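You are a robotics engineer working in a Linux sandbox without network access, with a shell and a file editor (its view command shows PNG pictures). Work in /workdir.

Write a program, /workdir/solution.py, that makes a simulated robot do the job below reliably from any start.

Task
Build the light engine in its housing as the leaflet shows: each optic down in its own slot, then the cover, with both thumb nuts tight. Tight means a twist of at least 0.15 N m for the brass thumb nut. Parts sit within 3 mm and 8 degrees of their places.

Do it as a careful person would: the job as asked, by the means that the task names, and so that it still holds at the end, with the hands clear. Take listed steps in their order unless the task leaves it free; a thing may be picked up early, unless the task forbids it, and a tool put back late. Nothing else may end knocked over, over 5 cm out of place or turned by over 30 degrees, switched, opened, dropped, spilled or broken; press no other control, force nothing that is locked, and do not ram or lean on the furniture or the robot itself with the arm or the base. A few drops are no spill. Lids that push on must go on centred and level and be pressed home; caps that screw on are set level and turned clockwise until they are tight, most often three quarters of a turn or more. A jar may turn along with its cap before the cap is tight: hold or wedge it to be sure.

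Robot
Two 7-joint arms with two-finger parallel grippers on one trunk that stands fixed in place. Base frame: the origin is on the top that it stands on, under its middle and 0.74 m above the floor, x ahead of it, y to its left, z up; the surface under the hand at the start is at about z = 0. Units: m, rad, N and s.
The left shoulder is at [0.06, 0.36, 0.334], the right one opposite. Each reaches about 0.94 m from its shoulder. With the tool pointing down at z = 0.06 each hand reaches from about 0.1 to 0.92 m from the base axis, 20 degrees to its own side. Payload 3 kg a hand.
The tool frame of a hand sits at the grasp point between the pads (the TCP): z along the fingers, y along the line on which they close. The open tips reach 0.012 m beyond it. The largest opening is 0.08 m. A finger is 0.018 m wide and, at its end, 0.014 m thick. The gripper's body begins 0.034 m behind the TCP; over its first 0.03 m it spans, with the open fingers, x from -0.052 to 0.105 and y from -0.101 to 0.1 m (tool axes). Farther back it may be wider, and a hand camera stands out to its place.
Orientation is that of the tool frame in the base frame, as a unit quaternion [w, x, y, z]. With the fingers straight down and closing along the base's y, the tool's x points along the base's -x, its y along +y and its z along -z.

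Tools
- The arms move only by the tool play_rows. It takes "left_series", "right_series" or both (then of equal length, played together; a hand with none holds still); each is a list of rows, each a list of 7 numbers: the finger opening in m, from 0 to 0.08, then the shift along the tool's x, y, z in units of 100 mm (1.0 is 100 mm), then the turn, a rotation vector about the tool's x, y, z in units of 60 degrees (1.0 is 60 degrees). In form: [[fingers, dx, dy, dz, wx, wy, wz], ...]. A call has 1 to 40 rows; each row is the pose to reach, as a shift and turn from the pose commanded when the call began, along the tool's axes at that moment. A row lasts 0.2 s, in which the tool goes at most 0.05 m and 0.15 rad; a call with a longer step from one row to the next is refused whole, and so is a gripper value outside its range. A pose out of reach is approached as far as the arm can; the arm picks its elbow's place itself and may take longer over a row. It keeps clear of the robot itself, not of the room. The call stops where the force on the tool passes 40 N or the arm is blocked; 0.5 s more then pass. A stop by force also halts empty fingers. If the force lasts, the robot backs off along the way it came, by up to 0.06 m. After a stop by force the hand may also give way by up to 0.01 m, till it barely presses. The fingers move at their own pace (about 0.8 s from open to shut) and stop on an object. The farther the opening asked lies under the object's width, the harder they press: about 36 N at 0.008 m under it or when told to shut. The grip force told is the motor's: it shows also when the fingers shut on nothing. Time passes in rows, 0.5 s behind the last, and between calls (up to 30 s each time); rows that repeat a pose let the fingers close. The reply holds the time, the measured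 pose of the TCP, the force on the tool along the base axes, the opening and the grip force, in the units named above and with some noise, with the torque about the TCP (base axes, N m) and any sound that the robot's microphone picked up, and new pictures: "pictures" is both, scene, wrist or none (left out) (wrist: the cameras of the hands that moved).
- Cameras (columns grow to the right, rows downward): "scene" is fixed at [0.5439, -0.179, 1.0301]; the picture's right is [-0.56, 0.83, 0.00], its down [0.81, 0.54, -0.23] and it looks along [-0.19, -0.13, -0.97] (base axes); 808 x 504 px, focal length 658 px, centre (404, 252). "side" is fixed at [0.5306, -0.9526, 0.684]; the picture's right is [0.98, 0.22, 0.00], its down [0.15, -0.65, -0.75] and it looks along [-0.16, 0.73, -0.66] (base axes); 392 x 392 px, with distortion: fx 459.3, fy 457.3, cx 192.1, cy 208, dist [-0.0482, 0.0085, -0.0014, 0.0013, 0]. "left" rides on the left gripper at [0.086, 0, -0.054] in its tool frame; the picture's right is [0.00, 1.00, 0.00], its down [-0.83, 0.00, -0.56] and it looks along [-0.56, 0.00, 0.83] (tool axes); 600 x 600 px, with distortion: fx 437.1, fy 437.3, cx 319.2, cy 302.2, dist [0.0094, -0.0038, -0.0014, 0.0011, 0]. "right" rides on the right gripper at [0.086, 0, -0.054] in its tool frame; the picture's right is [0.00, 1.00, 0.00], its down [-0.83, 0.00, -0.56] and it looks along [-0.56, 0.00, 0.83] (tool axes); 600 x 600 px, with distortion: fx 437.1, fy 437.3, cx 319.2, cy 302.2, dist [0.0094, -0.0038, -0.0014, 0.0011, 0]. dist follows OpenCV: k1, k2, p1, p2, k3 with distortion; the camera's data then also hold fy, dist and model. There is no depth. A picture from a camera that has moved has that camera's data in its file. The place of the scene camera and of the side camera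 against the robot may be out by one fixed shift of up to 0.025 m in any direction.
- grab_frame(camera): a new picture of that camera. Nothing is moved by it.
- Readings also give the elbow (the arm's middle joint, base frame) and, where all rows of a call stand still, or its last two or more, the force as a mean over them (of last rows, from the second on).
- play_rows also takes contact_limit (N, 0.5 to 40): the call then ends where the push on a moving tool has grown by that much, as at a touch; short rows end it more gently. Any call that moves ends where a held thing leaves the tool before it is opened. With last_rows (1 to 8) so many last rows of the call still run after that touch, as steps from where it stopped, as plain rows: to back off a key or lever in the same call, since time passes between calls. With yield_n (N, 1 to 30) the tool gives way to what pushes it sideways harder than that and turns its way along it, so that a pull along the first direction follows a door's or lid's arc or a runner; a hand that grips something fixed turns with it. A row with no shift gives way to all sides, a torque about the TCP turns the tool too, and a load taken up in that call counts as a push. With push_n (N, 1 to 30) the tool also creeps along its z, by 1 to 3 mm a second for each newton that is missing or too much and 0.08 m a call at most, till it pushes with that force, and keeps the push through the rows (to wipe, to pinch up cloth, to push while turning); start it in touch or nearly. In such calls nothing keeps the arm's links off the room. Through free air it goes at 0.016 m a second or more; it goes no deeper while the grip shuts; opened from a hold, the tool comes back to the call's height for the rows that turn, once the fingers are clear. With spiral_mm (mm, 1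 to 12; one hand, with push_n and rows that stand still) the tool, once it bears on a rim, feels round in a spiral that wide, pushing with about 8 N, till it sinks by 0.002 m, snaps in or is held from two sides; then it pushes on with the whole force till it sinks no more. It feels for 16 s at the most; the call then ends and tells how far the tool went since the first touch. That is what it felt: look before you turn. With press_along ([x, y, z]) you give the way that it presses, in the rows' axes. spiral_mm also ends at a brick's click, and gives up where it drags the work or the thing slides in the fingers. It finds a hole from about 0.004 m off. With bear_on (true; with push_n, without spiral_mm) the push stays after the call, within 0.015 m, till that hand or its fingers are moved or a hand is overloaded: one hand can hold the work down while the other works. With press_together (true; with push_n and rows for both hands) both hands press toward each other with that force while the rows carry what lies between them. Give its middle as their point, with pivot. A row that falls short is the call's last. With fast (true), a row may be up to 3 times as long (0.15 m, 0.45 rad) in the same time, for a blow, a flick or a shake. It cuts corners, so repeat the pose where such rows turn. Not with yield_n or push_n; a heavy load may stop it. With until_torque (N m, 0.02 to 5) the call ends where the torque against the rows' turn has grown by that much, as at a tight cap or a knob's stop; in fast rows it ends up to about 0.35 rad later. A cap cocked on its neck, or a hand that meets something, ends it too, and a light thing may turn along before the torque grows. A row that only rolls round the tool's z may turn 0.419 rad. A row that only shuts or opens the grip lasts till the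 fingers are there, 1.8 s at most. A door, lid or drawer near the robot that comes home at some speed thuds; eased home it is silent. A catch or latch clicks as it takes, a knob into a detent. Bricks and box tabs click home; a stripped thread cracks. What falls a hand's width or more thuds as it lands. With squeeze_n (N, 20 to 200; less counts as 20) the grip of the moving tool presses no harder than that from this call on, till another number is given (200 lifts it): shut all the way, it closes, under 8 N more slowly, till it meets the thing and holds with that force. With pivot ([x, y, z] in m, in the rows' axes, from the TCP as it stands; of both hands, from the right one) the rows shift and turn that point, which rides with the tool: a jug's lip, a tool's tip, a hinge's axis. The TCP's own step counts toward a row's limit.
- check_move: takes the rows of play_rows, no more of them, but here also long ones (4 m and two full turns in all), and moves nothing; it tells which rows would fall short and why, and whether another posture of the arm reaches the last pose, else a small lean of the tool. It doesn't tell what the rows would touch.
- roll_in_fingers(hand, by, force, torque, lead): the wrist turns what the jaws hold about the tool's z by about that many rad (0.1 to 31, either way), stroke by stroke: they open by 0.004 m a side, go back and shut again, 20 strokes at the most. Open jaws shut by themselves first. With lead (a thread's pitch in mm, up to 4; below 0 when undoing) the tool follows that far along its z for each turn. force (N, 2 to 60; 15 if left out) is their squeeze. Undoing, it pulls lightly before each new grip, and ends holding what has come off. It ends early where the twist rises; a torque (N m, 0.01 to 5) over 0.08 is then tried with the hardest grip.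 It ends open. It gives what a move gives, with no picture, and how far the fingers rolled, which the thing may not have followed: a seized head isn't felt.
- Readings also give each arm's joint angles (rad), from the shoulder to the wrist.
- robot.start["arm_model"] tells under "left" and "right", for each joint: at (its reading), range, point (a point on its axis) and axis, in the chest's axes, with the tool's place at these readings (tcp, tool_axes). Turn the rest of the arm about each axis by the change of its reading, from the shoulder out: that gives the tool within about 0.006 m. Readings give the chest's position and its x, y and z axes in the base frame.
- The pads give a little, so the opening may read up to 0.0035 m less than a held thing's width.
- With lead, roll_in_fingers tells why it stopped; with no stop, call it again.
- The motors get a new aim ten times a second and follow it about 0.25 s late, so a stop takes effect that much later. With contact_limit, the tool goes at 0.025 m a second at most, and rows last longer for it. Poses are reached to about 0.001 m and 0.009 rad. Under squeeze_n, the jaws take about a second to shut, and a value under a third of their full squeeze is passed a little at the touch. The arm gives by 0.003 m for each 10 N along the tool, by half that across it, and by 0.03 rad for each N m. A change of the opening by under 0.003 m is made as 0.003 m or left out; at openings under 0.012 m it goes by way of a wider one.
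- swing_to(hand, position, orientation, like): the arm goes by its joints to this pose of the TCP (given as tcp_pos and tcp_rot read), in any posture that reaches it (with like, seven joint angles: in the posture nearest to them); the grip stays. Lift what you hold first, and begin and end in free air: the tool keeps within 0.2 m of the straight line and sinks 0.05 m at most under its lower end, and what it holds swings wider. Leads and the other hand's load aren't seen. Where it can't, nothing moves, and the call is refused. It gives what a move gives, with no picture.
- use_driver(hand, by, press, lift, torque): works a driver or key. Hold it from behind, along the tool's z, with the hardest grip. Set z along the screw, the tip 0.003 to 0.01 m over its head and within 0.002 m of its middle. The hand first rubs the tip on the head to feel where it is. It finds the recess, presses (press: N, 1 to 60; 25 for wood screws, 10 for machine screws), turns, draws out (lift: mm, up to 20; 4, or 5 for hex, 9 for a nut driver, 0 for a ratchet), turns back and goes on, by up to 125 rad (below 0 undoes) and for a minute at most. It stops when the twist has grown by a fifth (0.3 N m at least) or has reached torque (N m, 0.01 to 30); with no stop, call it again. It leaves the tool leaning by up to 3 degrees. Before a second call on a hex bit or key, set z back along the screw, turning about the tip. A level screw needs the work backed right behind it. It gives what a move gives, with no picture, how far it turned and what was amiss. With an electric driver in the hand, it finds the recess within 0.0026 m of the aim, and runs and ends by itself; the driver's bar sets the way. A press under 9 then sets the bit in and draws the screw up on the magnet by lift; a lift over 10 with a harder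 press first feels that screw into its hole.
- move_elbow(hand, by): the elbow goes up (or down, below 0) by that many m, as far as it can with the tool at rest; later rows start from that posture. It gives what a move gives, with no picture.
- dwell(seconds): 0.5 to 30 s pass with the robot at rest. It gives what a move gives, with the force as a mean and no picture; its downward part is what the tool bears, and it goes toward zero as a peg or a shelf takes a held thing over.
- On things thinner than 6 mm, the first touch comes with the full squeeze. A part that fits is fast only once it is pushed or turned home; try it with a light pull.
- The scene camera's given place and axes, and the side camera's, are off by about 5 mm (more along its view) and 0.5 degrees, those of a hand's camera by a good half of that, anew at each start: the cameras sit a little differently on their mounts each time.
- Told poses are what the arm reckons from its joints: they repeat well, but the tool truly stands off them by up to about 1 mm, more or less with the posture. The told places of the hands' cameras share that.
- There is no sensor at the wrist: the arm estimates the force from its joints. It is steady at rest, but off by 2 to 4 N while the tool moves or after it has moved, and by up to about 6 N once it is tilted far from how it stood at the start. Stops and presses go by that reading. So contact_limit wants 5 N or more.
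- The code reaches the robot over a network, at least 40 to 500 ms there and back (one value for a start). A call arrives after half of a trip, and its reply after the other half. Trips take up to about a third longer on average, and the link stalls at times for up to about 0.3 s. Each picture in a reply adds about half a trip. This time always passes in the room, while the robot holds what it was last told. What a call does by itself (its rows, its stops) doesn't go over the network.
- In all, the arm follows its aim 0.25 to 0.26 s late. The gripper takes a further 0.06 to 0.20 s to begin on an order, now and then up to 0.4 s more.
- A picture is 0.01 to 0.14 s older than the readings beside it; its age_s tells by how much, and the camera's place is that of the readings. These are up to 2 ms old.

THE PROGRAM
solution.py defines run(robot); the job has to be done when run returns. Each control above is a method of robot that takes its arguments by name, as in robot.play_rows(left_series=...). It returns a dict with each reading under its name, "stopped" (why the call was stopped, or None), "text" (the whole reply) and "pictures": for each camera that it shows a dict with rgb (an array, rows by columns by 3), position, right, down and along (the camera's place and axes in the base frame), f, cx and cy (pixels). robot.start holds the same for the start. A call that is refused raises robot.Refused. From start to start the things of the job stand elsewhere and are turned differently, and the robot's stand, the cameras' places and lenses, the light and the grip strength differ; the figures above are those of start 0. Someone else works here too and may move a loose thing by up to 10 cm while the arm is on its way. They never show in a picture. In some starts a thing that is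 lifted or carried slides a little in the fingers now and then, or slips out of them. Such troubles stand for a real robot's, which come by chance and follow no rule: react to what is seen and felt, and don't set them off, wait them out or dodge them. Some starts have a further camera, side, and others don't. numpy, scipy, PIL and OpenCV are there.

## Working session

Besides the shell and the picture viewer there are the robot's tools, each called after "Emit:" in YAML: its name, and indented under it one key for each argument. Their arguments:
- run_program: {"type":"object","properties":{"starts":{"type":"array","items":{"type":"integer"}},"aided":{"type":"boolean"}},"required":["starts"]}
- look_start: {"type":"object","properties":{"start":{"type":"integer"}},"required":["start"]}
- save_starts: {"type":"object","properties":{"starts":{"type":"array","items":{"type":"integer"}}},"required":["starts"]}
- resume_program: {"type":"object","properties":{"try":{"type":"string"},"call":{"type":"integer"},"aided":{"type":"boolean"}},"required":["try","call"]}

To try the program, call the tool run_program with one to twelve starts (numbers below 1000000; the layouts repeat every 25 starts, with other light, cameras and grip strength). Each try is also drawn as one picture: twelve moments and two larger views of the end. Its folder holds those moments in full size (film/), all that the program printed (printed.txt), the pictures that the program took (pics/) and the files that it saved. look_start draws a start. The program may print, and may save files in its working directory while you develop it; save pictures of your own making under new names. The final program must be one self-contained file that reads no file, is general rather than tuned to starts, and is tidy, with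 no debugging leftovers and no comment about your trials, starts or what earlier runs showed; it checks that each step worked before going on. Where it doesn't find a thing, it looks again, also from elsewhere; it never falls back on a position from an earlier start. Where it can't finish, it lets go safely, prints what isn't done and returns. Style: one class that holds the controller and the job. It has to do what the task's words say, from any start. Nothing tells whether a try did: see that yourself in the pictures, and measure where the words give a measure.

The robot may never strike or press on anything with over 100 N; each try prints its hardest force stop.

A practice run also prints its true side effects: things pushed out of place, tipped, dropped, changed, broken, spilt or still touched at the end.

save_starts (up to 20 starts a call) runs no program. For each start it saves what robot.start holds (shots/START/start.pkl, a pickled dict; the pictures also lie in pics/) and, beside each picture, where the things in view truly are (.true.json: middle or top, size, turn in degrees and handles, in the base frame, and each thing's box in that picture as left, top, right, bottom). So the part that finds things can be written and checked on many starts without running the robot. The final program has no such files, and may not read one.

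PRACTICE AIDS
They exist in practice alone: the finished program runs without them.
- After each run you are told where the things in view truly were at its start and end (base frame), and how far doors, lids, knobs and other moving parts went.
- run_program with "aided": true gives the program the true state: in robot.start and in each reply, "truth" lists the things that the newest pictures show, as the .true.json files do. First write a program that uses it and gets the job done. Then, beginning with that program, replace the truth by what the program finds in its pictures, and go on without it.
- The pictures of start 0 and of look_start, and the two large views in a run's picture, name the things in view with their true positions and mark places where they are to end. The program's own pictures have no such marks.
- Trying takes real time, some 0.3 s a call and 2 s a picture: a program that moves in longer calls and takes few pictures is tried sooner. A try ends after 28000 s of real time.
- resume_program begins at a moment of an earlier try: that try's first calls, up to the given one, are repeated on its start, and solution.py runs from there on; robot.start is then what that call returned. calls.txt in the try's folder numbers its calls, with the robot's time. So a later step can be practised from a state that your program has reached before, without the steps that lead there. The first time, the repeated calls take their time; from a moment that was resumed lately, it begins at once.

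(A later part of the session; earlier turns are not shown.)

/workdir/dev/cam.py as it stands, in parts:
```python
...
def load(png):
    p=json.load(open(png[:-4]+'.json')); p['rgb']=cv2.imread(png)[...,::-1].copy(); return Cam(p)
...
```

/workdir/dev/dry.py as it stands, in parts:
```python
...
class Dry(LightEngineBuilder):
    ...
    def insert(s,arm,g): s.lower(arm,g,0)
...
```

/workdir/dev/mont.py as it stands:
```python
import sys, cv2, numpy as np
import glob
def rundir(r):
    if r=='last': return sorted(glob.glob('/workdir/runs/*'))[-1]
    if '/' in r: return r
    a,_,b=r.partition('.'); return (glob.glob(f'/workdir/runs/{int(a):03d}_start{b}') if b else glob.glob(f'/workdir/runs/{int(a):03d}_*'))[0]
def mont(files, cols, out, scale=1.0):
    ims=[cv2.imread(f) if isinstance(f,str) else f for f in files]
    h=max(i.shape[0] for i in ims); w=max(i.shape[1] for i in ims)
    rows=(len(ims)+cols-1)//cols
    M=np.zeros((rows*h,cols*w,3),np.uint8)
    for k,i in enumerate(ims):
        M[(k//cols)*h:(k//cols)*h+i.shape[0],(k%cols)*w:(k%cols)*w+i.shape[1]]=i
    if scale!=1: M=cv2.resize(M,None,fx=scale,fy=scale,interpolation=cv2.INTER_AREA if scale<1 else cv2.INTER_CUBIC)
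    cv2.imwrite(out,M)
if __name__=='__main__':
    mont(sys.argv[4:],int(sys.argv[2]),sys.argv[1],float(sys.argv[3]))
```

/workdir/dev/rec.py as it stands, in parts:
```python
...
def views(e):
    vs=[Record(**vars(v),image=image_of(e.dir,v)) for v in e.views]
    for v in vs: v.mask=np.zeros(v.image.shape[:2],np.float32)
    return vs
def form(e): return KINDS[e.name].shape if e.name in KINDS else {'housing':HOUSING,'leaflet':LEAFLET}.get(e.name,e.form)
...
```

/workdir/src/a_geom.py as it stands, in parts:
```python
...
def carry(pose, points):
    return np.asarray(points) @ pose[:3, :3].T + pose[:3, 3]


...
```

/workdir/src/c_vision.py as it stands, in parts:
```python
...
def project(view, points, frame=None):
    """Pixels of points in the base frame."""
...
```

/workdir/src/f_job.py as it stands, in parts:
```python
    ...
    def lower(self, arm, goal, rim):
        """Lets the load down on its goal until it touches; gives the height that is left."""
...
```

```bash
cd /workdir && sed -n 1,270p src/f_job.py
```

```text
    # -------- finding what is lost

    @staticmethod
    def lose(part, *guesses):
        """Strikes a part off the map; the guesses are poses to try first, the likeliest in front."""
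        part.guesses, part.pose, part.holder, part.place = list(guesses), None, None, None

    def look_round(self, target, range_, twists):
        """Takes up to three pictures of a point from different sides."""
        wishes = [(range_, 10, twist) for twist in twists]
        wishes += [(range_ + 60, CAMERA_TILT, 0), (range_ + 130, 10, -60), (range_ + 130, 10, 60)]
        arms, views = sorted(self.arms, key=lambda arm: arm is not self.active), []
        for arm, wish in product(arms, wishes):
            poses = [pose for pose in self.view_poses(arm, target, *wish)
                     if all(distance(pose @ HAND_CAMERA, view.frame) > 50 for view in views)]
            if poses and len(views) < 2:
                self.calibrate(arm)
            if arm.calibrated:
                views += filter(None, [self.look_from(arm, poses)])
            if len(views) == 3:
                break
        return views

    def sight_rack(self, views):
        found = fit(views, self.form_of(self.rack), self.rack.pose, (2, 2, .5, 0, 0, 1),
                    self.clutter(self.rack, *self.riders(self.rack)))
        log("rack", found.support, found.count, found.pose)  #DEV
        if found.count > 150:
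            self.put(self.rack, found.pose if found.support > .55 else None)

    def unexplained(self, views):
        """The views without what the map accounts for."""
        filled = self.clutter(self.housing, self.rack, *(part for part in self.parts if part.name == "cover"))
        return [masked(view, joined([filled, view.robot]), self.clutter()) for view in views]

    def examine(self, part, centre):
        """Seeks a part, lying any way, round a spot; a find has to hold in three more pictures."""
        form, range_ = part.form, 200 + .6 * np.ptp(part.form.points)
        views = self.look_round(centre, range_, (-100, 0, 100))
        if views and self.rack.pose is not None:
            self.sight_rack(views)
        views, covered = self.unexplained(views), joined([self.clutter(), self.body(*self.arms)])
        guesses = [pose for pose in part.guesses if norm((pose[:3, 3] - centre)[:2]) < 200]
        found = settle(views, form, guesses, covered)
        if views and found.share < .75:
            found = settle(views, form, guesses + any_poses(views, form, centre, covered), covered)
            log("candidate", part.name, len(views), found.share, found.proof, found.pose)  #DEV
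            if found.share > .45:
                closer = self.look_round(carry(found.pose, form.middle), range_ - 40, (130, 40, -50))
                views += self.unexplained(closer)
                found = settle(views, form, [found.pose], covered)
        log("examined", part.name, len(views), found.share, found.proof, found.pose)  #DEV
        if convincing(form, found) and found.proof > 15:
            level_barrel = part.name == "objective" and abs(found.pose[2, 2]) > .9
            self.put_found(part, right_way_up(views, form, found.pose) if level_barrel else found.pose)

    def put_found(self, part, pose):
        """Enters a part into the map: in its holder or a slot if it sits there, else as it lies."""
        if part.name in PLATES and "panel" not in part.name and part.guesses:
            pose = top_foremost(part.form, pose, part.guesses[0])
        if not part.form.period:
            pose = pose @ turn("z", np.degrees(np.arctan2(-pose[2, 0], pose[2, 1])))
        flat = [laid(part.form, pose, height) for height in SURFACES]
        part.pose = next((rest for rest in flat if sits_at(part, pose, rest)), pose)
        has_holder = part.home is not None and self.rack.pose is not None
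        if has_holder and sits_at(part, pose, self.rack.pose @ part.home):
            part.pose, part.holder = self.rack.pose @ part.home, part.home
        for name, place in self.undone():
            if name == part.name != "nut" and sits_at(part, pose, self.housing.pose @ place):
                part.pose, part.place = self.housing.pose @ place, place
        part.exact = True

    def find(self, thing):
        """Seeks a thing where it was last, then from high up, then spot by spot from close by."""
        last = thing.guesses[0] if thing.guesses else self.housing.pose
        x, y, _ = carry(inv(self.housing.pose) @ last, thing.form.middle)
        steps = sorted(product(range(-1000, 1001, 200), repeat=2), key=norm)
        spots = [carry(self.housing.pose, (x + dx, y + dy, 15)) for dx, dy in steps
                 if thing is not self.rack and (dx == dy == 0 or -680 < x + dx < 520 and -260 < y + dy < 340)]
        if spots and thing.guesses:
            self.examine(thing, spots[0])
        if thing.pose is None:
            self.search(last[:3, 3])
            if thing.pose is not None and thing.guesses:
                spots.insert(0, carry(thing.pose, thing.form.middle))
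                self.lose(thing, *thing.guesses, thing.pose)
        for spot in spots:
            if thing.pose is None:
                self.examine(thing, spot)
        if thing.pose is None:
            raise LookupError(f"the {thing.name} is not to be found")

    # -------- planning

    def takes(self, part, pose, grips, leeway=0.0):
        """Those grips with which an arm can get at a part in a pose; leeway cuts the margins."""
        for arm in self.arms:
            gap_at, twist = self.room(arm, part, *self.arms), polar(arm, arm.pose)[3]
            bother = 10 * (arm is not self.active) + 30 * (not arm.calibrated)
            for grip in grips:
                tool = pose @ grip.pose
                cost = bother + grip.cost + effort(arm, tool, grip.width, gap_at, leeway)
                if cost < np.inf:
                    cost += sum(4 + 10 * (angle(tool, failed.tool) < 10)
                                for failed in self.failures if failed.arm is arm)
                    yield Record(cost=cost + .01 * abs(polar(arm, tool)[3] - twist), arm=arm, part=part,
                                 grip=grip, tool=tool, gap_at=gap_at, margin=1.2 if leeway else 6)

    def within(self, take):
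        """Tells whether a take differs from all those that proved to be beyond reach."""
        return all(angle(other.tool, take.tool) + distance(other.tool, take.tool) >= 1.6 * take.margin
                   for other in self.beyond if other.arm is take.arm and other.margin == take.margin)

    def options(self, takes, goals):
        """The takes, each with the two goals at which it can leave the part most easily."""
        fitting = (take for take in filter(self.within, takes)
                   if goals and above_table(goals[0] @ take.grip.pose, take.grip.width + 6))
        for take in islice(fitting, 150):
            arm, grip = take.arm, take.grip
            # A nut is best set on with the wrist in the middle of its range, ready to roll.
            wrist, weight = (0, .1) if take.part.name == "nut" else (polar(arm, take.tool)[3:], .03)
            costs = [take.cost + effort(arm, goal @ grip.pose, grip.width, take.gap_at)
                     + weight * norm(polar(arm, goal @ grip.pose)[3:] - wrist) for goal in goals]
            for index in np.argsort(costs)[:2]:
                if costs[index] < np.inf:
                    yield Record(**{**vars(take), "cost": costs[index], "goal": goals[index]})

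    def plan(self, takes, goals):
        """The easiest option that has free ways to the part and on to its goal, with reach to spare."""
        tried = []
        for plan in filter(self.within, sorted(self.options(takes, goals), key=lambda option: option.cost)):
            arm, part, grip, take, put = plan.arm, plan.part, plan.grip, plan.tool, plan.goal @ plan.grip.pose
            if len(tried) == 20 or any(angle(other.tool, take) + angle(other.goal, plan.goal) < 10
                                       for other in tried if other.arm is arm):
                continue
            self.take_over(arm)
            gap_at = self.room(arm, part)
            ready, clear = take @ shift(z=-STAND_OFF), put @ shift(z=-STAND_OFF)
            lifted, hover = shift(z=LIFT) @ take, shift(z=LIFT) @ put
            legs = [self.way_to(arm, ready), between(ready, take), *around(take, plan.margin),
                    between(take, lifted)]
            if not self.in_reach(arm, *legs):
                self.beyond.append(plan)
                continue
            tried.append(plan)
            legs += [route(arm, lifted, hover, lambda pose: gap_at(pose, grip.width, part, inv(grip.pose))),
                     between(hover, put), *around(put, 6), between(put, clear)]
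            if self.in_reach(arm, *legs):
                log("option", arm.side, part.name, plan.cost, ps(grip.pose), grip.width, polar(arm, take).round().astype(int).tolist(), polar(arm, put).round().astype(int).tolist())  #DEV
                plan.way = legs[0]
                plan.spare = 24 if min(gap_at(take, grip.width + wider) for wider in (6, 24)) > 6 else 6
                plan.spare = plan.spare if above_table(take, grip.width + plan.spare) else 6
                return plan
        return None

    def free_spots(self, part, rest):
        """Places on the bench, handy for an arm, each with the part's poses that fit there."""
        others = joined([self.clutter(part), self.body(*self.arms), self.bounds()])
        spots = carry(self.housing.pose, list(product(range(-420, 301, 30), range(-180, 241, 30), [0])))
        ranked = []
        for x, y, _ in spots:
            awkward = abs(norm((x, y) - self.main.shoulder[:2]) - 470) + 2 * max(280 - norm((x, y)), 0)
            free = clearance((shift(x, y, 110)[None], np.array([[5, 5, 110]])), others, 70)
            ranked.append((.1 * norm((x, y) - self.housing.pose[:2, 3]) + .2 * awkward - free, x, y))
        chosen = [part.pose[:2, 3]]
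        for _, *spot in sorted(ranked):
            if all(norm(np.subtract(spot, other)) > 70 for other in chosen) and len(chosen) < 10:
                poses = [level(*spot, 0, yaw) @ rest for yaw in range(0, 360, 30)]
                poses = [pose for pose in poses if clearance(boxes_of(part.form, pose), others) > 15]
                if poses:
                    chosen.append(spot)
                    yield poses

    def shifts(self, part, grips, aims, leeway=0.0):
        """Plans that move a part to a free spot; each aim is a way to lie and a test for the pose."""
        takes = sorted(self.takes(part, part.pose, grips, leeway), key=lambda take: take.cost)
        log("takes", part.name, leeway, len(takes))  #DEV
        for rest, serves in aims if takes else ():
            for end in tipped(part.form, rest):
                if any(above_table(end @ take.grip.pose, take.grip.width + 6) for take in takes):
                    for poses in self.free_spots(part, rest):
                        yield self.plan(takes, [pose @ inv(rest) @ end for pose in poses if serves(pose)])

    def aims(self, part, goals):
        """How to leave a part on the bench: fit to be built in, fit to be stood up, or just in the open."""
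        upright, *lying = rests_of(part.form)
        yield upright, lambda pose: any(self.options(self.takes(part, pose, firm_grips(part.name)), goals))
        if slant(part.pose) > 30:
            ends = tipped(part.form, upright)
            for rest in lying:
                grips = [grip for grip in loose_grips(part.form, rest)
                         if any(above_table(end @ grip.pose, grip.width + 6) for end in ends)]
                yield rest, lambda pose: any(self.takes(part, pose, grips))
            yield from ((rest, np.any) for rest in lying)

    def clearing(self, part, pose, others):
        """Plans that take away those of the other parts that are near a pose of a part."""
        gaps = [(clearance(boxes_of(other.form, other.pose), boxes_of(part.form, pose), 100), other)
                for other in without(others, [part]) if other.pose is not None]
        for gap, other in sorted(gaps, key=lambda pair: pair[0]):
            if gap < 100:
                yield from self.shifts(other, loose_grips(other.form, other.pose),
                                       [(rest, np.any) for rest in rests_of(other.form)])

    def detours(self, part, goals):
        """Plans that bring a part nearer to being built in, the most direct ones first."""
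        loose = [other for other in self.parts if other.place is None]
        if not any(self.takes(part, goals[0], firm_grips(part.name))):
            yield from self.clearing(part, goals[0], loose)
        grips = loose_grips(part.form, part.pose)
        yield from self.shifts(part, grips, self.aims(part, goals))
        yield from self.clearing(part, part.pose, loose)
        as_it_lies = [(grounded(part.form, part.pose), np.any)]
        yield from self.shifts(part, grips, as_it_lies, .5)
        grips += rough_grips(part.form, part.pose) if part.form.period else []
        rough = (plan for leeway in (0, 2.5) for plan in self.shifts(part, grips, as_it_lies, leeway))
        built_in = [other for other in without(self.parts, loose) if other.name in PLATES]
        undoing = self.clearing(part, part.pose, built_in)
        yield from chain(rough, undoing) if len(self.failures) < 4 else chain(undoing, rough)

    def plan_step(self, part, place):
        """Plans to build a part in, or else a move on the bench that leads up to that."""
        goals, self.beyond = likes_of(part, self.housing.pose @ place), []
        plan = slant(part.pose) < 2 and self.plan(self.takes(part, part.pose, firm_grips(part.name)), goals)
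        if plan:
            return plan, True
        for plan in filter(None, self.detours(part, goals)):
            return plan, False
        self.lose(part, part.pose)
        raise RuntimeError(f"no hand can get at the {part.name}")

    # -------- handling

    def approach(self, plan):
        """Goes to the part, makes sure that it is where the plan has it and measures it anew."""
        arm, part, expected = plan.arm, plan.part, plan.part.pose
        arm.gap = 80.0
        if not self.follow(arm, plan.way):
            raise RuntimeError(f"the arm was stopped on its way to the {part.name}")
        view = self.look(arm)
        if part.holder is not None:
            self.sight_rack([view])
        if part.pose is not None:
            aside, about = (.4, .7) if part.exact else (3, 3)
            slack = (aside, aside, 0, 0, 0, about if part.form.period else 0)
            found = fit([view], part.form, part.pose, slack, self.clutter(part))
            log("locate", part.name, found.support, found.count, found.pose, inv(part.pose) @ found.pose)  #DEV
            if found.support > (.35 if part.exact else .5):
                part.pose = found.pose
            elif found.count > 25 or not part.exact:
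                self.lose(part, expected)
        if part.pose is None or distance(part.pose, expected) > 6:
            raise RuntimeError(f"the {part.name} is not where it was")

    def take(self, plan):
        arm, part, grip = plan.arm, plan.part, plan.grip
        tool = part.pose @ grip.pose
        self.set_gap(arm, grip.width + plan.spare)
        self.glide(arm, tool @ shift(z=-26))
        if self.glide(arm, tool, 3, contact_limit=TOUCH) or distance(arm.pose, tool) < 2.5:
            self.set_gap(arm, 0, squeeze_n=SQUEEZE)
        log("gripped", arm.opening, arm.force, inv(tool) @ arm.pose)  #DEV
        if not grip.least - 3 < arm.opening < grip.width + 1.5:
            self.let_go(arm, grip.width + plan.spare)
            self.lose(part, part.pose)
            raise RuntimeError(f"the fingers did not close on the {part.name}")
        off = step_of(inv(arm.pose) @ tool) * (1, 0, 1, 0, 1, 0)
        arm.load, arm.held, arm.width = part, nudge(off) @ inv(grip.pose), min(arm.opening, grip.least)
        part.holder, part.exact = None, False
```

```bash
cd /workdir && sed -n 270,510p src/f_job.py
```

```text
    def bring(self, plan):
        """Lifts the part that has been taken and carries it over its goal."""
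        arm, name = plan.arm, plan.part.name
        if not self.glide(arm, shift(z=LIFT) @ arm.pose, 5, contact_limit=2 * TOUCH) and arm.touched:
            raise RuntimeError(f"the {name} does not come free")
        if not any(self.travel(arm, shift(z=LIFT) @ plan.goal @ plan.grip.pose) for _ in range(2)):
            raise RuntimeError(f"the arm was stopped while it carried the {name}")

    def let_go(self, arm, gap):
        arm.load = arm.held = None
        self.set_gap(arm, gap)
        self.glide(arm, arm.pose @ shift(z=-STAND_OFF), 12)

    def lower(self, arm, goal, rim):
        """Lets the load down on its goal until it touches; gives the height that is left."""
        tool = goal @ inv(arm.held)
        for _ in range(3):
            poses = between(arm.pose, shift(z=arm.pose[2, 3] - tool[2, 3]) @ tool, 2)
            for height, pace in ((rim + 2, 2.5), (rim - 3, 1.2), (3, 2.5), (-1, .9)):
                if -1 <= height < poses[-1][2, 3] - tool[2, 3]:
                    poses += between(poses[-1], shift(z=height) @ tool, pace)
            self.play(arm, poses, contact_limit=TOUCH)
            *aside, height = (arm.pose - tool)[:3, 3]
            log("lowered", height, inv(tool) @ arm.pose, arm.force, arm.joints[:4])  #DEV
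            if norm(aside) < 2.5 and (arm.touched or height < 3):
                return height
            self.glide(arm, shift(z=5) @ arm.pose, 6)
        raise RuntimeError(f"the arm does not get the {arm.load.name} to its place")

    def wiggle(self, arm, radius):
        """Presses the load down lightly while moving it in small circles."""
        rock = radius * 21 / max(21, arm.load.form.points[:, 0].max())
        centre = shift(*arm.pose[:3, 3])
        rows = np.arange(12)
        ring = zip(radius * np.cos(1.05 * rows), radius * np.sin(1.05 * rows), rock * np.sin(.6 * rows))
        poses = [centre @ level(x, y, 0, yaw) @ inv(centre) @ arm.pose for x, y, yaw in ring]
        self.play(arm, poses + [arm.pose], push_n=6, press_along=(-arm.pose[2, :3]).tolist())

    def feel_rim(self, arm, goal, depth):
        """Sets the load on the rim beside its place; that tells how far it has slid in the fingers."""
        self.glide(arm, shift(z=LIFT) @ goal @ inv(arm.held), 6)
        height = self.lower(arm, goal @ shift(y=3.2), depth)
        self.glide(arm, shift(z=5) @ arm.pose, 6)
        return height

    def sight_place(self, arm, goal):
        """Corrects a goal in the housing by how the housing shows from just above it."""
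        covered = joined([self.clutter(self.housing), boxes_of(arm.load.form, arm.pose @ arm.held)])
        found = fit([self.look(arm)], HOUSING, arm.housing, (.8, .8, .5, 0, 0, .15), covered)
        log("housing", found.support, found.count, inv(goal) @ found.pose @ inv(self.housing.pose) @ goal)  #DEV
        return (found.pose if found.support > .6 else arm.housing) @ inv(self.housing.pose) @ goal

    def insert(self, arm, goal):
        """Lowers the load into its place, feeling round where it meets the rim."""
        name, depth = arm.load.name, KINDS[arm.load.name].depth
        rim = height = self.lower(arm, goal, depth)
        for radius in (1, 1.2, 0, 1, 1.7, 2.4, None):
            if height < min(2.5, depth / 2) or rim - height > max(depth - 4.5, depth / 2):
                return
            if radius is None:
                raise RuntimeError(f"the {name} does not go into its place")
            if radius:
                self.wiggle(arm, radius)
            else:
                rim = self.feel_rim(arm, goal, depth)
            height = self.lower(arm, goal, depth)

    def tighten(self, arm, seat):
        """Runs a nut down its stud until, on the cover, it has twice withstood the fingers.

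        Either the twist rises to the torque, or the firm fingers roll on and the nut sinks no more.
        """
        nut, height, stands, wrist = arm.load, THREAD_HEIGHT, 0, arm.joints[6]
        nut.pose, arm.load, arm.held = seat, None, None
        for turns in (.5, *[4.9] * 7):
            reply = self.note(self.robot.roll_in_fingers(
                hand=arm.side, by=2 * np.pi * turns, lead=THREAD_PITCH, force=20, torque=TORQUE))
            arm.gap, due = arm.opening, THREAD_PITCH * reply["fingers rolled"] / (2 * np.pi)
            found = fit([self.look(arm)], nut.form, seat @ shift(z=height), (1, 1, 2, 0, 0, 0), joined([]))
            before, height = height, found.pose[2, 3] - seat[2, 3]
            log("nut", found.support, found.count, inv(seat) @ found.pose, inv(seat) @ arm.pose, arm.joints)  #DEV
            if found.support < .5:
                raise RuntimeError("the nut is not on its stud")
            stalled = due > 1 and before - height < due / 3
            stands += height < 3 and (stalled or "rose to the torque" in str(reply["stopped"]))
            centred = level(*seat[:2, 3], found.pose[2, 3] + NUT_PINCH, yaw_of(arm.pose @ DOWN)) @ DOWN
            back = [centred @ turn("z", share * wrist_turn(arm, wrist)) for share in np.linspace(0, 1, 41)]
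            self.play(arm, between(arm.pose, centred, 3) + back, contact_limit=TOUCH)
            self.raise_elbow(arm)
            if stands == 2:
                return
        raise RuntimeError("the nut does not get tight")

    def set_down(self, arm, goal):
        """Lets the load down on the bench; a touch that comes early has to come again."""
        if self.lower(arm, goal, 0) > 2:
            self.lower(arm, goal, 0)

    def set_aside(self, plan):
        """Gets rid of a load gently: on a free spot of the bench, or else right where it is."""
        arm, part = plan.arm, plan.part
        self.glide(arm, shift(z=LIFT) @ arm.pose, 5, contact_limit=2 * TOUCH)
        rest = max(rests_of(part.form), key=lambda pose: pose[2, :3] @ (arm.pose @ arm.held)[2, :3])
        for poses in () if arm.touched else self.free_spots(part, rest):
            for option in self.options([plan], poses):
                if self.travel(arm, shift(z=LIFT) @ option.goal @ plan.grip.pose):
                    self.set_down(arm, option.goal)
                    return
        self.glide(arm, shift(z=-arm.pose[2, 3]) @ arm.pose, 2.5, contact_limit=TOUCH)

    def check_seat(self, views, part):
        """Looks whether a part sits in its place; if that is in doubt, it counts as lost."""
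        sway = min(3, 200 / np.ptp(part.form.points))
        found = fit(views, part.form, part.pose, (1.5, 1.5, 3, sway, sway, sway), self.clutter(part))
        log("seat", part.name, len(views), found.support, found.share, found.count, inv(part.pose) @ found.pose)  #DEV
        if not (convincing(part.form, found) and sits_at(part, found.pose, part.pose)):
            self.lose(part, part.pose)

    def build_in(self, arm, goal):
        seat = self.sight_place(arm, goal)
        if arm.load.name == "nut":
            self.insert(arm, seat @ shift(z=THREAD_HEIGHT))
            self.tighten(arm, seat)
        else:
            self.insert(arm, seat)

    def move(self, plan, leave):
        """Takes a part, carries it to the plan's goal and leaves it there; the hand ends empty."""
        arm, part = plan.arm, plan.part
        self.approach(plan)
        origin = part.pose
        try:
            self.take(plan)
            if part.name != "nut" or distance(origin, plan.goal) > THREAD_HEIGHT + 1:
                self.bring(plan)
            leave(arm, plan.goal)
        except (RuntimeError, self.robot.Refused):
            if part.pose is not None:
                with suppress(RuntimeError, self.robot.Refused):
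                    if arm.load:
                        self.set_aside(plan)
                below = sunk(part.form, arm.pose @ inv(plan.grip.pose), self.clutter(part))
                self.lose(part, below, origin, plan.goal)
                self.let_go(arm, max(arm.gap, plan.grip.width + 6))
            raise
        part.pose = plan.goal
        self.let_go(arm, max(arm.gap, plan.grip.width + 6))

    # -------- the job

    def advance(self, part, place):
        """Builds a part in, or brings it a step nearer to that."""
        self.unwind(self.active)
        plan, final = self.plan_step(part, place)
        arm = plan.arm
        if not arm.calibrated:
            self.calibrate(arm)
            return
        self.failures.append(plan)
        self.move(plan, self.build_in if final else self.set_down)
        self.failures.pop()
        if not final:
            self.lose(plan.part, laid(plan.part.form, plan.goal))
            return
        part.place = place
        if part.name != "nut":
            twist, views = polar(arm, arm.pose)[3], [self.look(arm)]
            middle, range_ = carry(part.pose, part.form.middle), 140 + .7 * np.ptp(part.form.points)
            views += filter(None, [self.look_at(arm, middle, range_, 10, twist - np.copysign(70, twist))])
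            self.check_seat(views, part)

    def undone(self):
        return [(name, place) for name, place in STEPS if all(part.place is not place for part in self.parts)]

    def do_step(self, name, place):
        self.failures, troubles = [], [f"the {name} was moved too often"]
        for _ in range(ATTEMPTS):
            try:
                snap(self)  #DEV
                spare = [part for part in self.parts if part.name == name and part.place is None]
                spare.sort(key=lambda part: (part.holder is not None, part.pose is None))
                for thing in self.missing():
                    wanted = thing.guesses or thing is self.rack or spare and thing is spare[0]
                    if wanted and thing.pose is None:
                        self.find(thing)
                if any(part.place is place for part in self.parts):
                    return
                if spare[0].pose is not None and spare[0].place is None:
                    self.advance(spare[0], place)
            except (RuntimeError, self.robot.Refused) as setback:
                log("SETBACK", setback)  #DEV
                troubles.append(str(setback))
                if troubles.count(troubles[-1]) > ATTEMPTS / 2:
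                    break
        raise RuntimeError(troubles[-1])

    def inspect(self):
        """Looks over all the optics once more."""
        views = self.look_round(carry(self.housing.pose, (-60, 30, 30)), 330, (-100, 0, 100))
        for part in self.parts:
            if views and part.place is not None:
                self.check_seat(views, part)

    def survey(self):
        self.find_housing()
        self.find_leaflet()
        self.calibrate(self.main)
        self.housing.pose = self.main.housing
        self.search(carry(self.housing.pose, (-60, 190, 0)))
        for t in self.things:  #DEV
            if t.holder is None: log("MAP", t.name, t.pose)  #DEV

    def build(self):
        try:
            self.survey()
            for step in STEPS[:OPTICS]:
                log("STEP", step[0])  #DEV
                self.do_step(*step)
            self.inspect()
            for step in self.undone():
                log("STEP", step[0])  #DEV
                self.do_step(*step)
        except (RuntimeError, LookupError, self.robot.Refused) as trouble:
            log("GAVEUP", _tb.format_exc())  #DEV
            print(f"Stopped: {trouble}. Not done: {', '.join(name for name, _ in self.undone())}.")
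        else:
            print("All optics sit in their slots, the cover is on and both thumb nuts are tight.")
        with suppress(self.robot.Refused):
            if self.active:
                self.park(self.active)


def run(robot):
    LightEngineBuilder(robot).build()
```

```bash
cd /workdir && ls runs | tail -30; ls runs/039_start32 | head; ls runs/039_start32/pics | wc -l; cat dev/rec.py; cat /tmp/c.py 2>/dev/null; cat dev/lg.sh; cat dev/hooks.py
```

```text
035_start22
035_start23
035_start24
035_start5
036_start11
037_start11
037_start14
037_start15
037_start22
037_start27
037_start34
037_start38
037_start42
037_start43
038_start42
039_start25
039_start28
039_start29
039_start31
039_start32
039_start33
039_start35
039_start37
039_start39
039_start41
039_start45
039_start51
040_start39
041_start39
042_start39
calls.txt
film
film.png
log.txt
pics
printed.txt
rec.pkl
snap.pkl
solution.py
468
import sys; sys.path.insert(0,'/workdir/dev')
from off import *
from mont import rundir
_idx={}
def image_of(d,v):
    if d not in _idx: _idx[d]=[(f,np.array(json.load(open(f))['position'])*1e3) for f in sorted(glob.glob(d+'/pics/*.json'),key=lambda f:int(f.split('/')[-1].split('_')[0]))]
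    c=[f for f,p in _idx[d] if norm(p-v.told[:3,3])<.01 and '/000_' not in f]
    if len(c)>1 and hasattr(v,'sum'): c=[f for f in c if int(cv2.imread(f[:-5]+'.png').sum())==v.sum] or c
    return cv2.imread(c[0][:-5]+'.png')[...,::-1].astype(np.float32)
def load(r):
    d=rundir(r); R=pickle.load(open(d+'/rec.pkl','rb'))
    for e in R: e.dir=d
    return R
def views(e):
    vs=[Record(**vars(v),image=image_of(e.dir,v)) for v in e.views]
    for v in vs: v.mask=np.zeros(v.image.shape[:2],np.float32)
    return vs
def form(e): return KINDS[e.name].shape if e.name in KINDS else {'housing':HOUSING,'leaflet':LEAFLET}.get(e.name,e.form)
def crop(e,pose=None,size=400,f=None):
    v=views(e)[-1]; f=f or form(e); pose=e.out if pose is None else pose
    px=project(v,carry(pose,f.points)).clip(0,v.image.shape[1::-1]); c=(px.min(0)+px.max(0))/2; h=max(np.ptp(px,axis=0).max()*.65,30); z=size/2/h
    M=np.array([[z,0,size/2-z*c[0]],[0,z,size/2-z*c[1]]]); im=cv2.warpAffine((255*(v.image[...,::-1]/255)**.8).clip(0,255).astype(np.uint8),M,(size,size),flags=cv2.INTER_CUBIC)
    for p in outline_samples(v,f,pose,joined([e.covered,v.robot])).pixels: cv2.circle(im,tuple(np.round((M[:,:2]@p+M[:,2])*4).astype(int).tolist()),3,(0,255,0),-1,8,2)
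    im=im[::-1,::-1].copy(); cv2.putText(im,f"{e.dir.split('/')[-1]}:{e.call} {e.name} {getattr(e,'support',0):.2f}",(3,14),0,.5,(0,255,255),1); return im
if __name__=='__main__':
    # rec.py run cols size call[:name] ...
    R=load(sys.argv[1]); ims=[]
    for a in sys.argv[4:]:
        c,_,n=a.partition(':'); es=[e for e in R if e.op=='fit' and e.call==int(c) and (n in e.name if n else e.name not in('housing','rack'))]
        ims.append(crop(es[-1],size=int(sys.argv[3])))
    mont(ims,int(sys.argv[2]),'/workdir/view/m1.png')
import sys; sys.path.insert(0,'/workdir/dev')
from rec import *
R=load('39.32'); rows=[]
for c in (624,347):
    e=[e for e in R if e.op=='fit' and e.call==c and e.name=='mirror'][-1]; vs=views(e); f=form(e); res=[]
    for q in (0,90):
        p=laid(f,e.out@shift(*f.middle)@turn('y',q)@shift(*-f.middle))
        for _ in range(3): r=fit(vs,f,p,(2,2,.5,.6,.6,6),e.covered); p=r.pose
        print(c,q,'%.2f %.2f %.0f'%(r.support,r.share,r.proof),carry(r.pose,f.middle),slant(r.pose)); res.append(r)
    r=max(res,key=lambda r:r.proof)
    rows.append(np.hstack([crop(Record(**{**vars(e),'views':[v]}),r.pose,256) for v in e.views]))
cv2.imwrite('/workdir/view/m1.png',np.vstack(rows))
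#!/bin/bash
# lg.sh run.start regex [from] [to]
d=$(python3 -c "import sys; sys.path.insert(0,'/workdir/dev'); from mont import rundir; print(rundir('$1'))")
grep -E "^[0-9]+ ($2)" $d/log.txt | grep -v "can.: .row 1.}" | awk -v a=${3:-0} -v b=${4:-99999} '$1>=a && $1<=b' | sed -E 's/-?\b0\.00\b/0/g' | cut -c1-${W:-170}


# ---- development hooks
import pickle as _pk, time as _tm, traceback as _tb
_REC = []; _N = Record(calls=0, pic=0, t=0.0, t0=_tm.process_time(), truth=None)
_LOG = open("log.txt", "w")
def _f(a):
    if isinstance(a, (float, np.floating)): return "%.2f" % a
    if isinstance(a, np.ndarray): return ps(a) if a.shape == (4, 4) else "[" + " ".join("%.2f" % x for x in a.ravel()) + "]"
    return str(a)
def log(*a):
    _LOG.write("%d %s\n" % (_N.calls, " ".join(map(_f, a)))); _LOG.flush()
def ps(T):
    e = Rotation.from_matrix(T[:3, :3]).as_euler('xyz', degrees=True); return '[%.2f %.2f %.2f | %.2f %.2f %.2f]' % (*T[:3, 3], *e)
def _slim(v):
    return Record(**{k: x for k, x in vars(v).items() if k not in ("image", "mask")})
_fit0, _detect0, _view0 = fit, detect, LightEngineBuilder.view_of
def _name(form):
    for n, k in KINDS.items():
        if k.shape is form: return n
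    return "housing" if form is HOUSING else "leaflet" if form is LEAFLET else "rack"
def fit(views, form, pose, slack, covered):
    r = _fit0(views, form, pose, slack, covered)
    _REC.append(Record(op="fit", call=views[-1].call if views else -1, name=_name(form), views=[_slim(v) for v in views], form=form if _name(form) == "rack" else None, pose=pose, slack=slack, covered=tuple(c.astype(np.float32) for c in covered), out=r.pose, support=r.support, count=r.count))
    return r
def detect(view, form, centre, radius, covered, *a):
    r = _detect0(view, form, centre, radius, covered, *a)
    _REC.append(Record(op="detect", call=view.call, name=_name(form), views=[_slim(view)], form=form if _name(form) == "rack" else None, centre=centre, radius=radius, covered=tuple(c.astype(np.float32) for c in covered), args=a, out=r))
    return r
def _view(self, picture, arm=None):
    v = _view0(self, picture, arm); v.call = _N.calls; v.sum = int(v.image.astype(np.int64).sum()); v.tool = arm.pose if arm else None
    return v
LightEngineBuilder.view_of = _view
class _Spy:
    def __init__(s, r): s.r = r; s.start = r.start; s.Refused = r.Refused
    def __getattr__(s, n):
        def call(**k):
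            _N.calls += 1
            try: r = getattr(s.r, n)(**k)
            except s.r.Refused as e:
                log("REFUSED", n, str(e)[:200]); raise
            if r.get("stopped"): log("STOP", "touch" if "as much as was asked" in r["stopped"] else r["stopped"])
            if n == "check_move" and "short" in r["text"]: log("short", r["text"][r["text"].find("("):][:120])
            if n == "roll_in_fingers": log("roll", r["fingers rolled"], r["strokes"], r.get("heard", ""), [l for l in r["text"].splitlines() if "leant" in l or "so far" in l])
            elif n != "check_move" and n != "grab_frame" and not (n == "move_elbow" and "leant" not in r["text"]):
                x = {a: b for a, b in r.items() if a not in s.start and "mean" not in a and "so far" not in a and "allow" not in a and "stopped in" not in a}
                if x: log("extra", x)
            _N.t = r.get("time", _N.t); _N.truth = r.get("truth") or _N.truth
            return r
        return call
_SNAP = {}
def snap(b):
    forms = [t.form for t in b.things]
    for t in b.things: t.form = None
    _SNAP[_N.calls] = _pk.dumps({k: v for k, v in vars(b).items() if k not in ("robot", "failures", "beyond") and not callable(v)})
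    for t, f in zip(b.things, forms): t.form = f
def restore(b, blob):
    import zlib, base64
    vars(b).update(_pk.loads(zlib.decompress(base64.b85decode(blob))))
    for t in b.things: t.form = KINDS[t.name].shape if t.name in KINDS else {"housing": HOUSING, "rack": RACK, "leaflet": LEAFLET}[t.name]
    b.note(b.robot.dwell(seconds=.5))
def run(robot):
    b = LightEngineBuilder(_Spy(robot))
    try: DEV_MAIN(b) if "DEV_MAIN" in globals() else b.build()
    except Exception: log("CRASH", _tb.format_exc()); print(_tb.format_exc().splitlines()[-1])
    log("END sim", _N.t, "cpu", _tm.process_time() - _N.t0, "wall", getattr(_N, "wall", 0))
    _pk.dump(_SNAP, open("snap.pkl", "wb"))
    _pk.dump(_REC, open("rec.pkl", "wb"))
_found0 = LightEngineBuilder.put_found
def _found(self, part, pose):
    _found0(self, part, pose); m = carry(part.pose, part.form.middle)
    c = [(norm(1000 * np.array(t["centre"]) - m), t.get("tilt", 0)) for t in _N.truth or [] if part.name.split()[0] in t["name"] and "centre" in t]
    log("found", part.name, "slant %.0f" % slant(part.pose), carry(inv(self.housing.pose), m), "holder" * (part.holder is not None), "placed" * (part.place is not None), "truth %.1f %s" % min(c) if c else "")
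LightEngineBuilder.put_found = _found
```

```bash
cd /workdir && python3 - <<'E'
import json,glob
for f in glob.glob('shots/*/pics/*.true.json')[:200]:
    d=json.load(open(f))
    things=d if isinstance(d,list) else d.get('things',d)
    for t in things:
        if 'mirror' in str(t).lower():
            print(f,t); break
    else: continue
    break
E
```

```text
shots/3/pics/000_side.true.json {'name': 'fold mirror', 'centre': [0.435, -0.463, 0.027], 'size': [0.042, 0.005, 0.038], 'yaw': -40.0, 'tilt': 0, 'foot_top_z': [0.008, 0.046], 'box': [199, 276, 213, 300]}
```

```bash
cd /workdir && W=150 dev/lg.sh 39.32 "SETBACK|found|STOP s|extra|END|REFUSED|CRASH|option|gripped|examined|STEP" 230 900 | head -120
```

```text
231 SETBACK the mirror slipped out of the fingers
249 examined mirror 6 0.72 97.25 [635.37 -336.20 64.75 | -154.47 2.05 133.79]
249 found mirror slant 26 [226.17 143.59 47.71]   
251 option right mirror 37.29 [0 9.81 39.53 | 180.00 40.53 90.00] 42.00 [2, 570, 70, -3, 9, -12] [74, 520, 40, 61, 39, 11]
256 gripped 48.00 [0.40 0.50 1.30] [-0.99 -0.66 -5.35 | 0.01 0.22 -0.03]
258 SETBACK the fingers did not close on the mirror
276 examined mirror 6 0.77 121.73 [603.84 -425.84 10.54 | 73.62 0.41 -149.68]
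276 found mirror slant 74 [248.91 70.68 15.84]   
282 option right mirror 63.65 [-25.08 10.56 19.00 | 90.00 0 0.43] 38.00 [-4, 559, 26, -10, 13, 9] [54, 432, 13, 21, 0, 0]
288 gripped 37.00 [-1.10 1.10 0.10] [1.03 0.27 -0.22 | 0.21 -0.15 -0.13]
312 examined mirror 6 0.64 96.17 [308.83 -40.88 3.51 | -94.43 1.83 -58.82]
312 found mirror slant 90 [-209.45 149.99 2.25]   
316 option right mirror 58.95 [0 13.50 34.00 | 180.00 -62.00 -90.00] 42.00 [52, 409, 16, -66, -10, -26] [73, 521, 34, -118, 59, 18]
322 gripped 41.00 [-0.50 1.20 1.90] [-0.27 -0.27 -0.31 | -0.10 -0.09 -0.07]
347 examined mirror 6 0.70 128.72 [234.76 136.75 9.93 | 97.65 0.74 -90.09]
347 found mirror slant 82 [-405.10 192.32 7.09]   
364 option right mirror 57.45 [0 -7.33 45.21 | 180.00 -54.35 90.00] 42.00 [70, 529, 18, 65, 27, 9] [52, 425, 45, 23, -50, 20]
371 gripped 0 [0 0.80 0.80] [0.59 -0.02 -0.03 | 0.07 0.23 -0.06]
373 SETBACK the fingers did not close on the mirror
382 examined mirror 3 0.76 70.77 [232.99 137.52 11.19 | 101.95 -3.97 -90.47]
382 found mirror slant 78 [-406.60 191.65 6.94]   
395 option right mirror 43.23 [0 -7.60 41.05 | 180.00 -63.05 90.00] 42.00 [71, 528, 19, 63, 13, 9] [52, 429, 41, -7, -39, 50]
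402 gripped 0 [0.50 0.70 0.70] [-0.23 -0.90 0.24 | 0.16 -0.03 0.05]
404 SETBACK the fingers did not close on the mirror
422 examined mirror 6 0.71 127.70 [193.49 128.23 3.12 | -83.95 3.96 -107.06]
422 found mirror slant 84 [-398.20 179.08 4.77]   
430 option right mirror 56.71 [-0.79 -9.83 35.12 | 179.26 -55.97 86.68] 43.00 [71, 506, 17, 47, 28, 1] [52, 427, 35, 19, -50, 25]
437 gripped 41.00 [-0.10 0.80 0.60] [-0.19 0.51 -0.46 | -0.10 -0.41 -0.27]
461 examined mirror 6 0.63 89.14 [323.78 -31.34 2.00 | 90.50 -3.06 26.18]
461 found mirror slant 90 [-192.14 142.70 2.24]   
467 option right mirror 54.41 [-15.00 12.50 19.00 | -90.00 0 -165.00] 38.00 [50, 400, 15, -69, -6, -14] [75, 503, 15, -60, -4, -14]
473 gripped 36.70 [-0.70 0.20 1.60] [0.06 -0.13 -0.02 | 0.12 0.03 0.30]
497 examined mirror 6 0.63 87.25 [214.03 131.26 4.13 | -93.29 -5.54 61.41]
497 found mirror slant 87 [-420.79 181.86 2.69]   
505 option right mirror 45.89 [6.14 11.46 19.00 | -90.00 0 174.45] 38.00 [75, 524, 15, -58, -3, 1] [52, 417, 14, 113, -2, -5]
511 gripped 37.00 [-0.30 1.30 0.80] [-0.70 0.34 -0.20 | -0.13 -0.11 0.30]
536 examined mirror 6 0.63 91.27 [342.00 -23.79 5.03 | 90.24 -2.34 -59.29]
536 found mirror slant 90 [-207.26 148.70 2.24]   
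540 option right mirror 65.83 [0 13.50 34.00 | -180.00 -62.00 -90.00] 42.00 [52, 407, 16, -66, -10, -26] [73, 521, 34, -118, 59, 18]
546 gripped 37.00 [-0.70 0.40 2.00] [0 -0.13 -0.34 | 0.08 0.06 -0.02]
548 SETBACK the fingers did not close on the mirror
557 examined mirror 3 0.77 72.57 [319.56 -16.84 4.71 | 76.44 -2.87 29.28]
557 found mirror slant 76 [-205.62 150.92 8.91]   
563 option right mirror 53.89 [0 10.85 11.33 | 0 -88.56 90.00] 42.00 [52, 426, 18, 22, -15, 3] [75, 519, 13, 30, -1, 0]
569 gripped 40.80 [-1.50 0.70 0.80] [-0.40 -0.52 -0.40 | -0.18 0.08 0.04]
594 examined mirror 6 0.68 116.02 [207.14 154.93 5.64 | -90.41 2.06 150.04]
594 found mirror slant 90 [-419.24 180.62 6.15]   
597 option right mirror 65.96 [0 11.25 34.00 | 180.00 -62.00 -90.00] 42.00 [74, 532, 18, 121, 7, 27] [52, 431, 34, -7, -38, 49]
603 gripped 36.70 [0.10 0.70 0.60] [-0.09 0.04 0.44 | -0.36 0.23 0.11]
605 SETBACK the fingers did not close on the mirror
624 examined mirror 6 0.69 118.60 [190.85 118.70 5.60 | 89.79 2.20 151.03]
624 found mirror slant 90 [-415.33 180.08 6.15]   
627 option right mirror 80.63 [0 11.25 34.00 | 180.00 -62.00 -90.00] 42.00 [74, 530, 18, 122, 6, 27] [52, 431, 34, -7, -38, 49]
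633 gripped 37.00 [-0.50 1.60 0.60] [0.09 0.86 0.46 | 0.23 0.05 -0.02]
635 SETBACK the fingers did not close on the mirror
654 examined mirror 6 0.61 81.44 [185.13 142.09 4.91 | -87.46 8.05 -118.21]
654 found mirror slant 87 [-412.46 179.67 5.39]   
656 option right mirror 77.34 [-1.58 -10.46 34.48 | 179.30 -59.48 82.56] 43.00 [72, 510, 17, 34, 28, -5] [52, 432, 34, -15, -30, 52]
662 gripped 40.80 [-0.40 0.20 0.90] [0 -0.88 0.21 | 0.22 0.14 0]
687 examined mirror 6 0.64 96.44 [324.39 -32.04 37.60 | -179.42 0.33 171.97]
687 found mirror slant 0 [-208.99 148.71 18.74]   
689 option right mirror 56.60 [-3.00 0 30.00 | 180.00 0 0] 5 [51, 423, 30, -104, 0, 0] [6, 351, 42, -51, 0, 0]
695 gripped 5.00 [0.60 1.60 1.80] [0.15 0.16 0.50 | 0.03 0.34 0.23]
706 STEP mirror
708 option right mirror 20.41 [0 0 29.00 | -180.00 0 -90.00] 42 [-13, 549, 38, -7, 0, 0] [12, 403, 41, -57, 0, 0]
714 gripped 42.00 [-0.60 1.60 2.10] [0.35 0.31 -0.24 | -0.25 0.06 -0.12]
725 STEP relay lens
727 option right relay lens 15.80 [0 0 29.00 | -180.00 0 -90.00] 28 [-9, 483, 37, -11, 0, 0] [10, 375, 41, -9, 0, 0]
733 gripped 28.00 [-1.30 0.60 1.90] [-0.53 -0.46 -0.50 | 0.02 -0.11 -0.25]
744 STEP pink splitter
746 option right pink splitter 21.14 [0 0 29.00 | -180.00 0 -90.00] 42 [-12, 457, 37, -9, 0, 0] [19, 377, 41, -64, 0, 0]
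752 gripped 42.00 [-1.40 0.60 1.80] [-0.34 -0.28 0.07 | 0.17 0.27 -0.02]
763 STEP yellow splitter
765 option right yellow splitter 20.95 [0 0 29.00 | -180.00 0 -90.00] 42 [-20, 477, 37, 0, 0, 0] [27, 357, 41, -72, 0, 0]
771 gripped 42.00 [0.20 1.20 0.40] [-0.17 0.09 -0.53 | 0.11 0.02 -0.19]
784 STEP lens array
786 option right lens array 17.19 [0 0 29.00 | -180.00 0 -90.00] 36 [-14, 432, 37, -6, 0, 0] [46, 338, 41, 44, 0, 0]
792 gripped 36.00 [-0.70 1.80 0.90] [0.03 -0.07 -0.18 | 0.14 -0.09 0.34]
803 STEP lens array
805 option right lens array 17.44 [0 0 29.00 | -180.00 0 -90.00] 36 [-18, 499, 37, -2, 0, 0] [42, 339, 41, 48, 0, 0]
811 gripped 36.00 [0.30 1.10 2.20] [-0.26 0.13 0.05 | 0 0 0.03]
812 STOP stopped in row 7 (right hand): the held thing left the tool; the commanded pose is now the measured one
814 SETBACK the lens array slipped out of the fingers
823 examined lens array 3 0.84 58.19 [535.63 -511.50 8.22 | 0.04 0.14 -65.33]
823 found lens array slant 0 [278.52 -42.97 26.98] holder  
825 option right lens array 32.11 [0 0 29.00 | -180.00 0 -90.00] 36 [-18, 499, 37, -2, 0, 0] [42, 339, 41, 48, 0, 0]
831 gripped 36.00 [-0.30 0.50 2.50] [-0.56 -0.26 -0.34 | -0.27 0.18 0.06]
842 STEP ultraviolet filter
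844 option right ultraviolet filter 17.36 [0 0 29.00 | -180.00 0 -90.00] 36 [-7, 510, 37, -13, 0, 0] [50, 340, 41, 40, 0, 0]
850 gripped 36.00 [0.20 1.40 1.20] [0.11 0.21 0.27 | 0.22 0.05 0.07]
861 STOP stopped in row 8 (right hand): the held thing left the tool; the commanded pose is now the measured one
863 SETBACK the ultraviolet filter slipped out of the fingers
881 examined ultraviolet filter 6 0.89 82.65 [294.85 -116.00 54.02 | -139.83 -0.13 45.19]
881 found ultraviolet filter slant 40 [-183.31 68.37 39.07]   
889 option right ultraviolet filter 63.94 [0 2.08 44.72 | 180.00 -25.17 -90.00] 36.00 [46, 339, 61, 45, 15, 0] [113, 243, 45, -98, 20, 15]
896 gripped 35.20 [-1.20 0.90 1.30] [0.26 -0.48 -0.79 | 0.21 -0.44 -0.10]
```

```bash
cd /workdir && cat > /tmp/d.py <<'E'
import sys; sys.path.insert(0,'/workdir/dev')
from rec import *
R=load('39.32'); rows=[]
c=int(sys.argv[1])
e=[e for e in R if e.op=='fit' and e.call==c and e.name=='mirror'][-1]; vs=views(e); f=form(e)
ims=[]
for v in vs:
    px=project(v,carry(e.out,f.points)); cc=(px.min(0)+px.max(0))/2; h=np.ptp(px,axis=0).max()*.62; size=500; z=size/2/h
    M=np.array([[z,0,size/2-z*cc[0]],[0,z,size/2-z*cc[1]]]); im=cv2.warpAffine(v.image[...,::-1],M,(size,size),flags=cv2.INTER_CUBIC)
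    lo,hi=np.percentile(im,(0.2,99.8)); im=((im-lo)/(hi-lo)*255).clip(0,255).astype(np.uint8)
    print(lo,hi,v.table,v.frame[:3,3]-e.out[:3,3])
    ims.append(im)
mont(ims,3,'/workdir/view/m1.png')
E
python3 /tmp/d.py 624
```

```text
67.87612405395508 189.90597583007812 [156.91 158.79 160.9 ] [-76.21 -31.44 222.41]
73.13137803649903 174.37069308471666 [156.91 158.79 160.9 ] [ 56.2  -63.95 223.41]
31.367654235839844 257.5737923583984 [156.91 158.79 160.9 ] [ 90.55  66.96 222.91]
12.087888835906982 260.2146644287109 [156.91 158.79 160.9 ] [ 46.34  87.06 179.51]
5.381349656105042 256.25949481201167 [156.91 158.79 160.9 ] [ 76.07 -20.63 180.02]
1.2756451954841614 188.83242868041992 [156.91 158.79 160.9 ] [-32.   -52.42 179.11]
```

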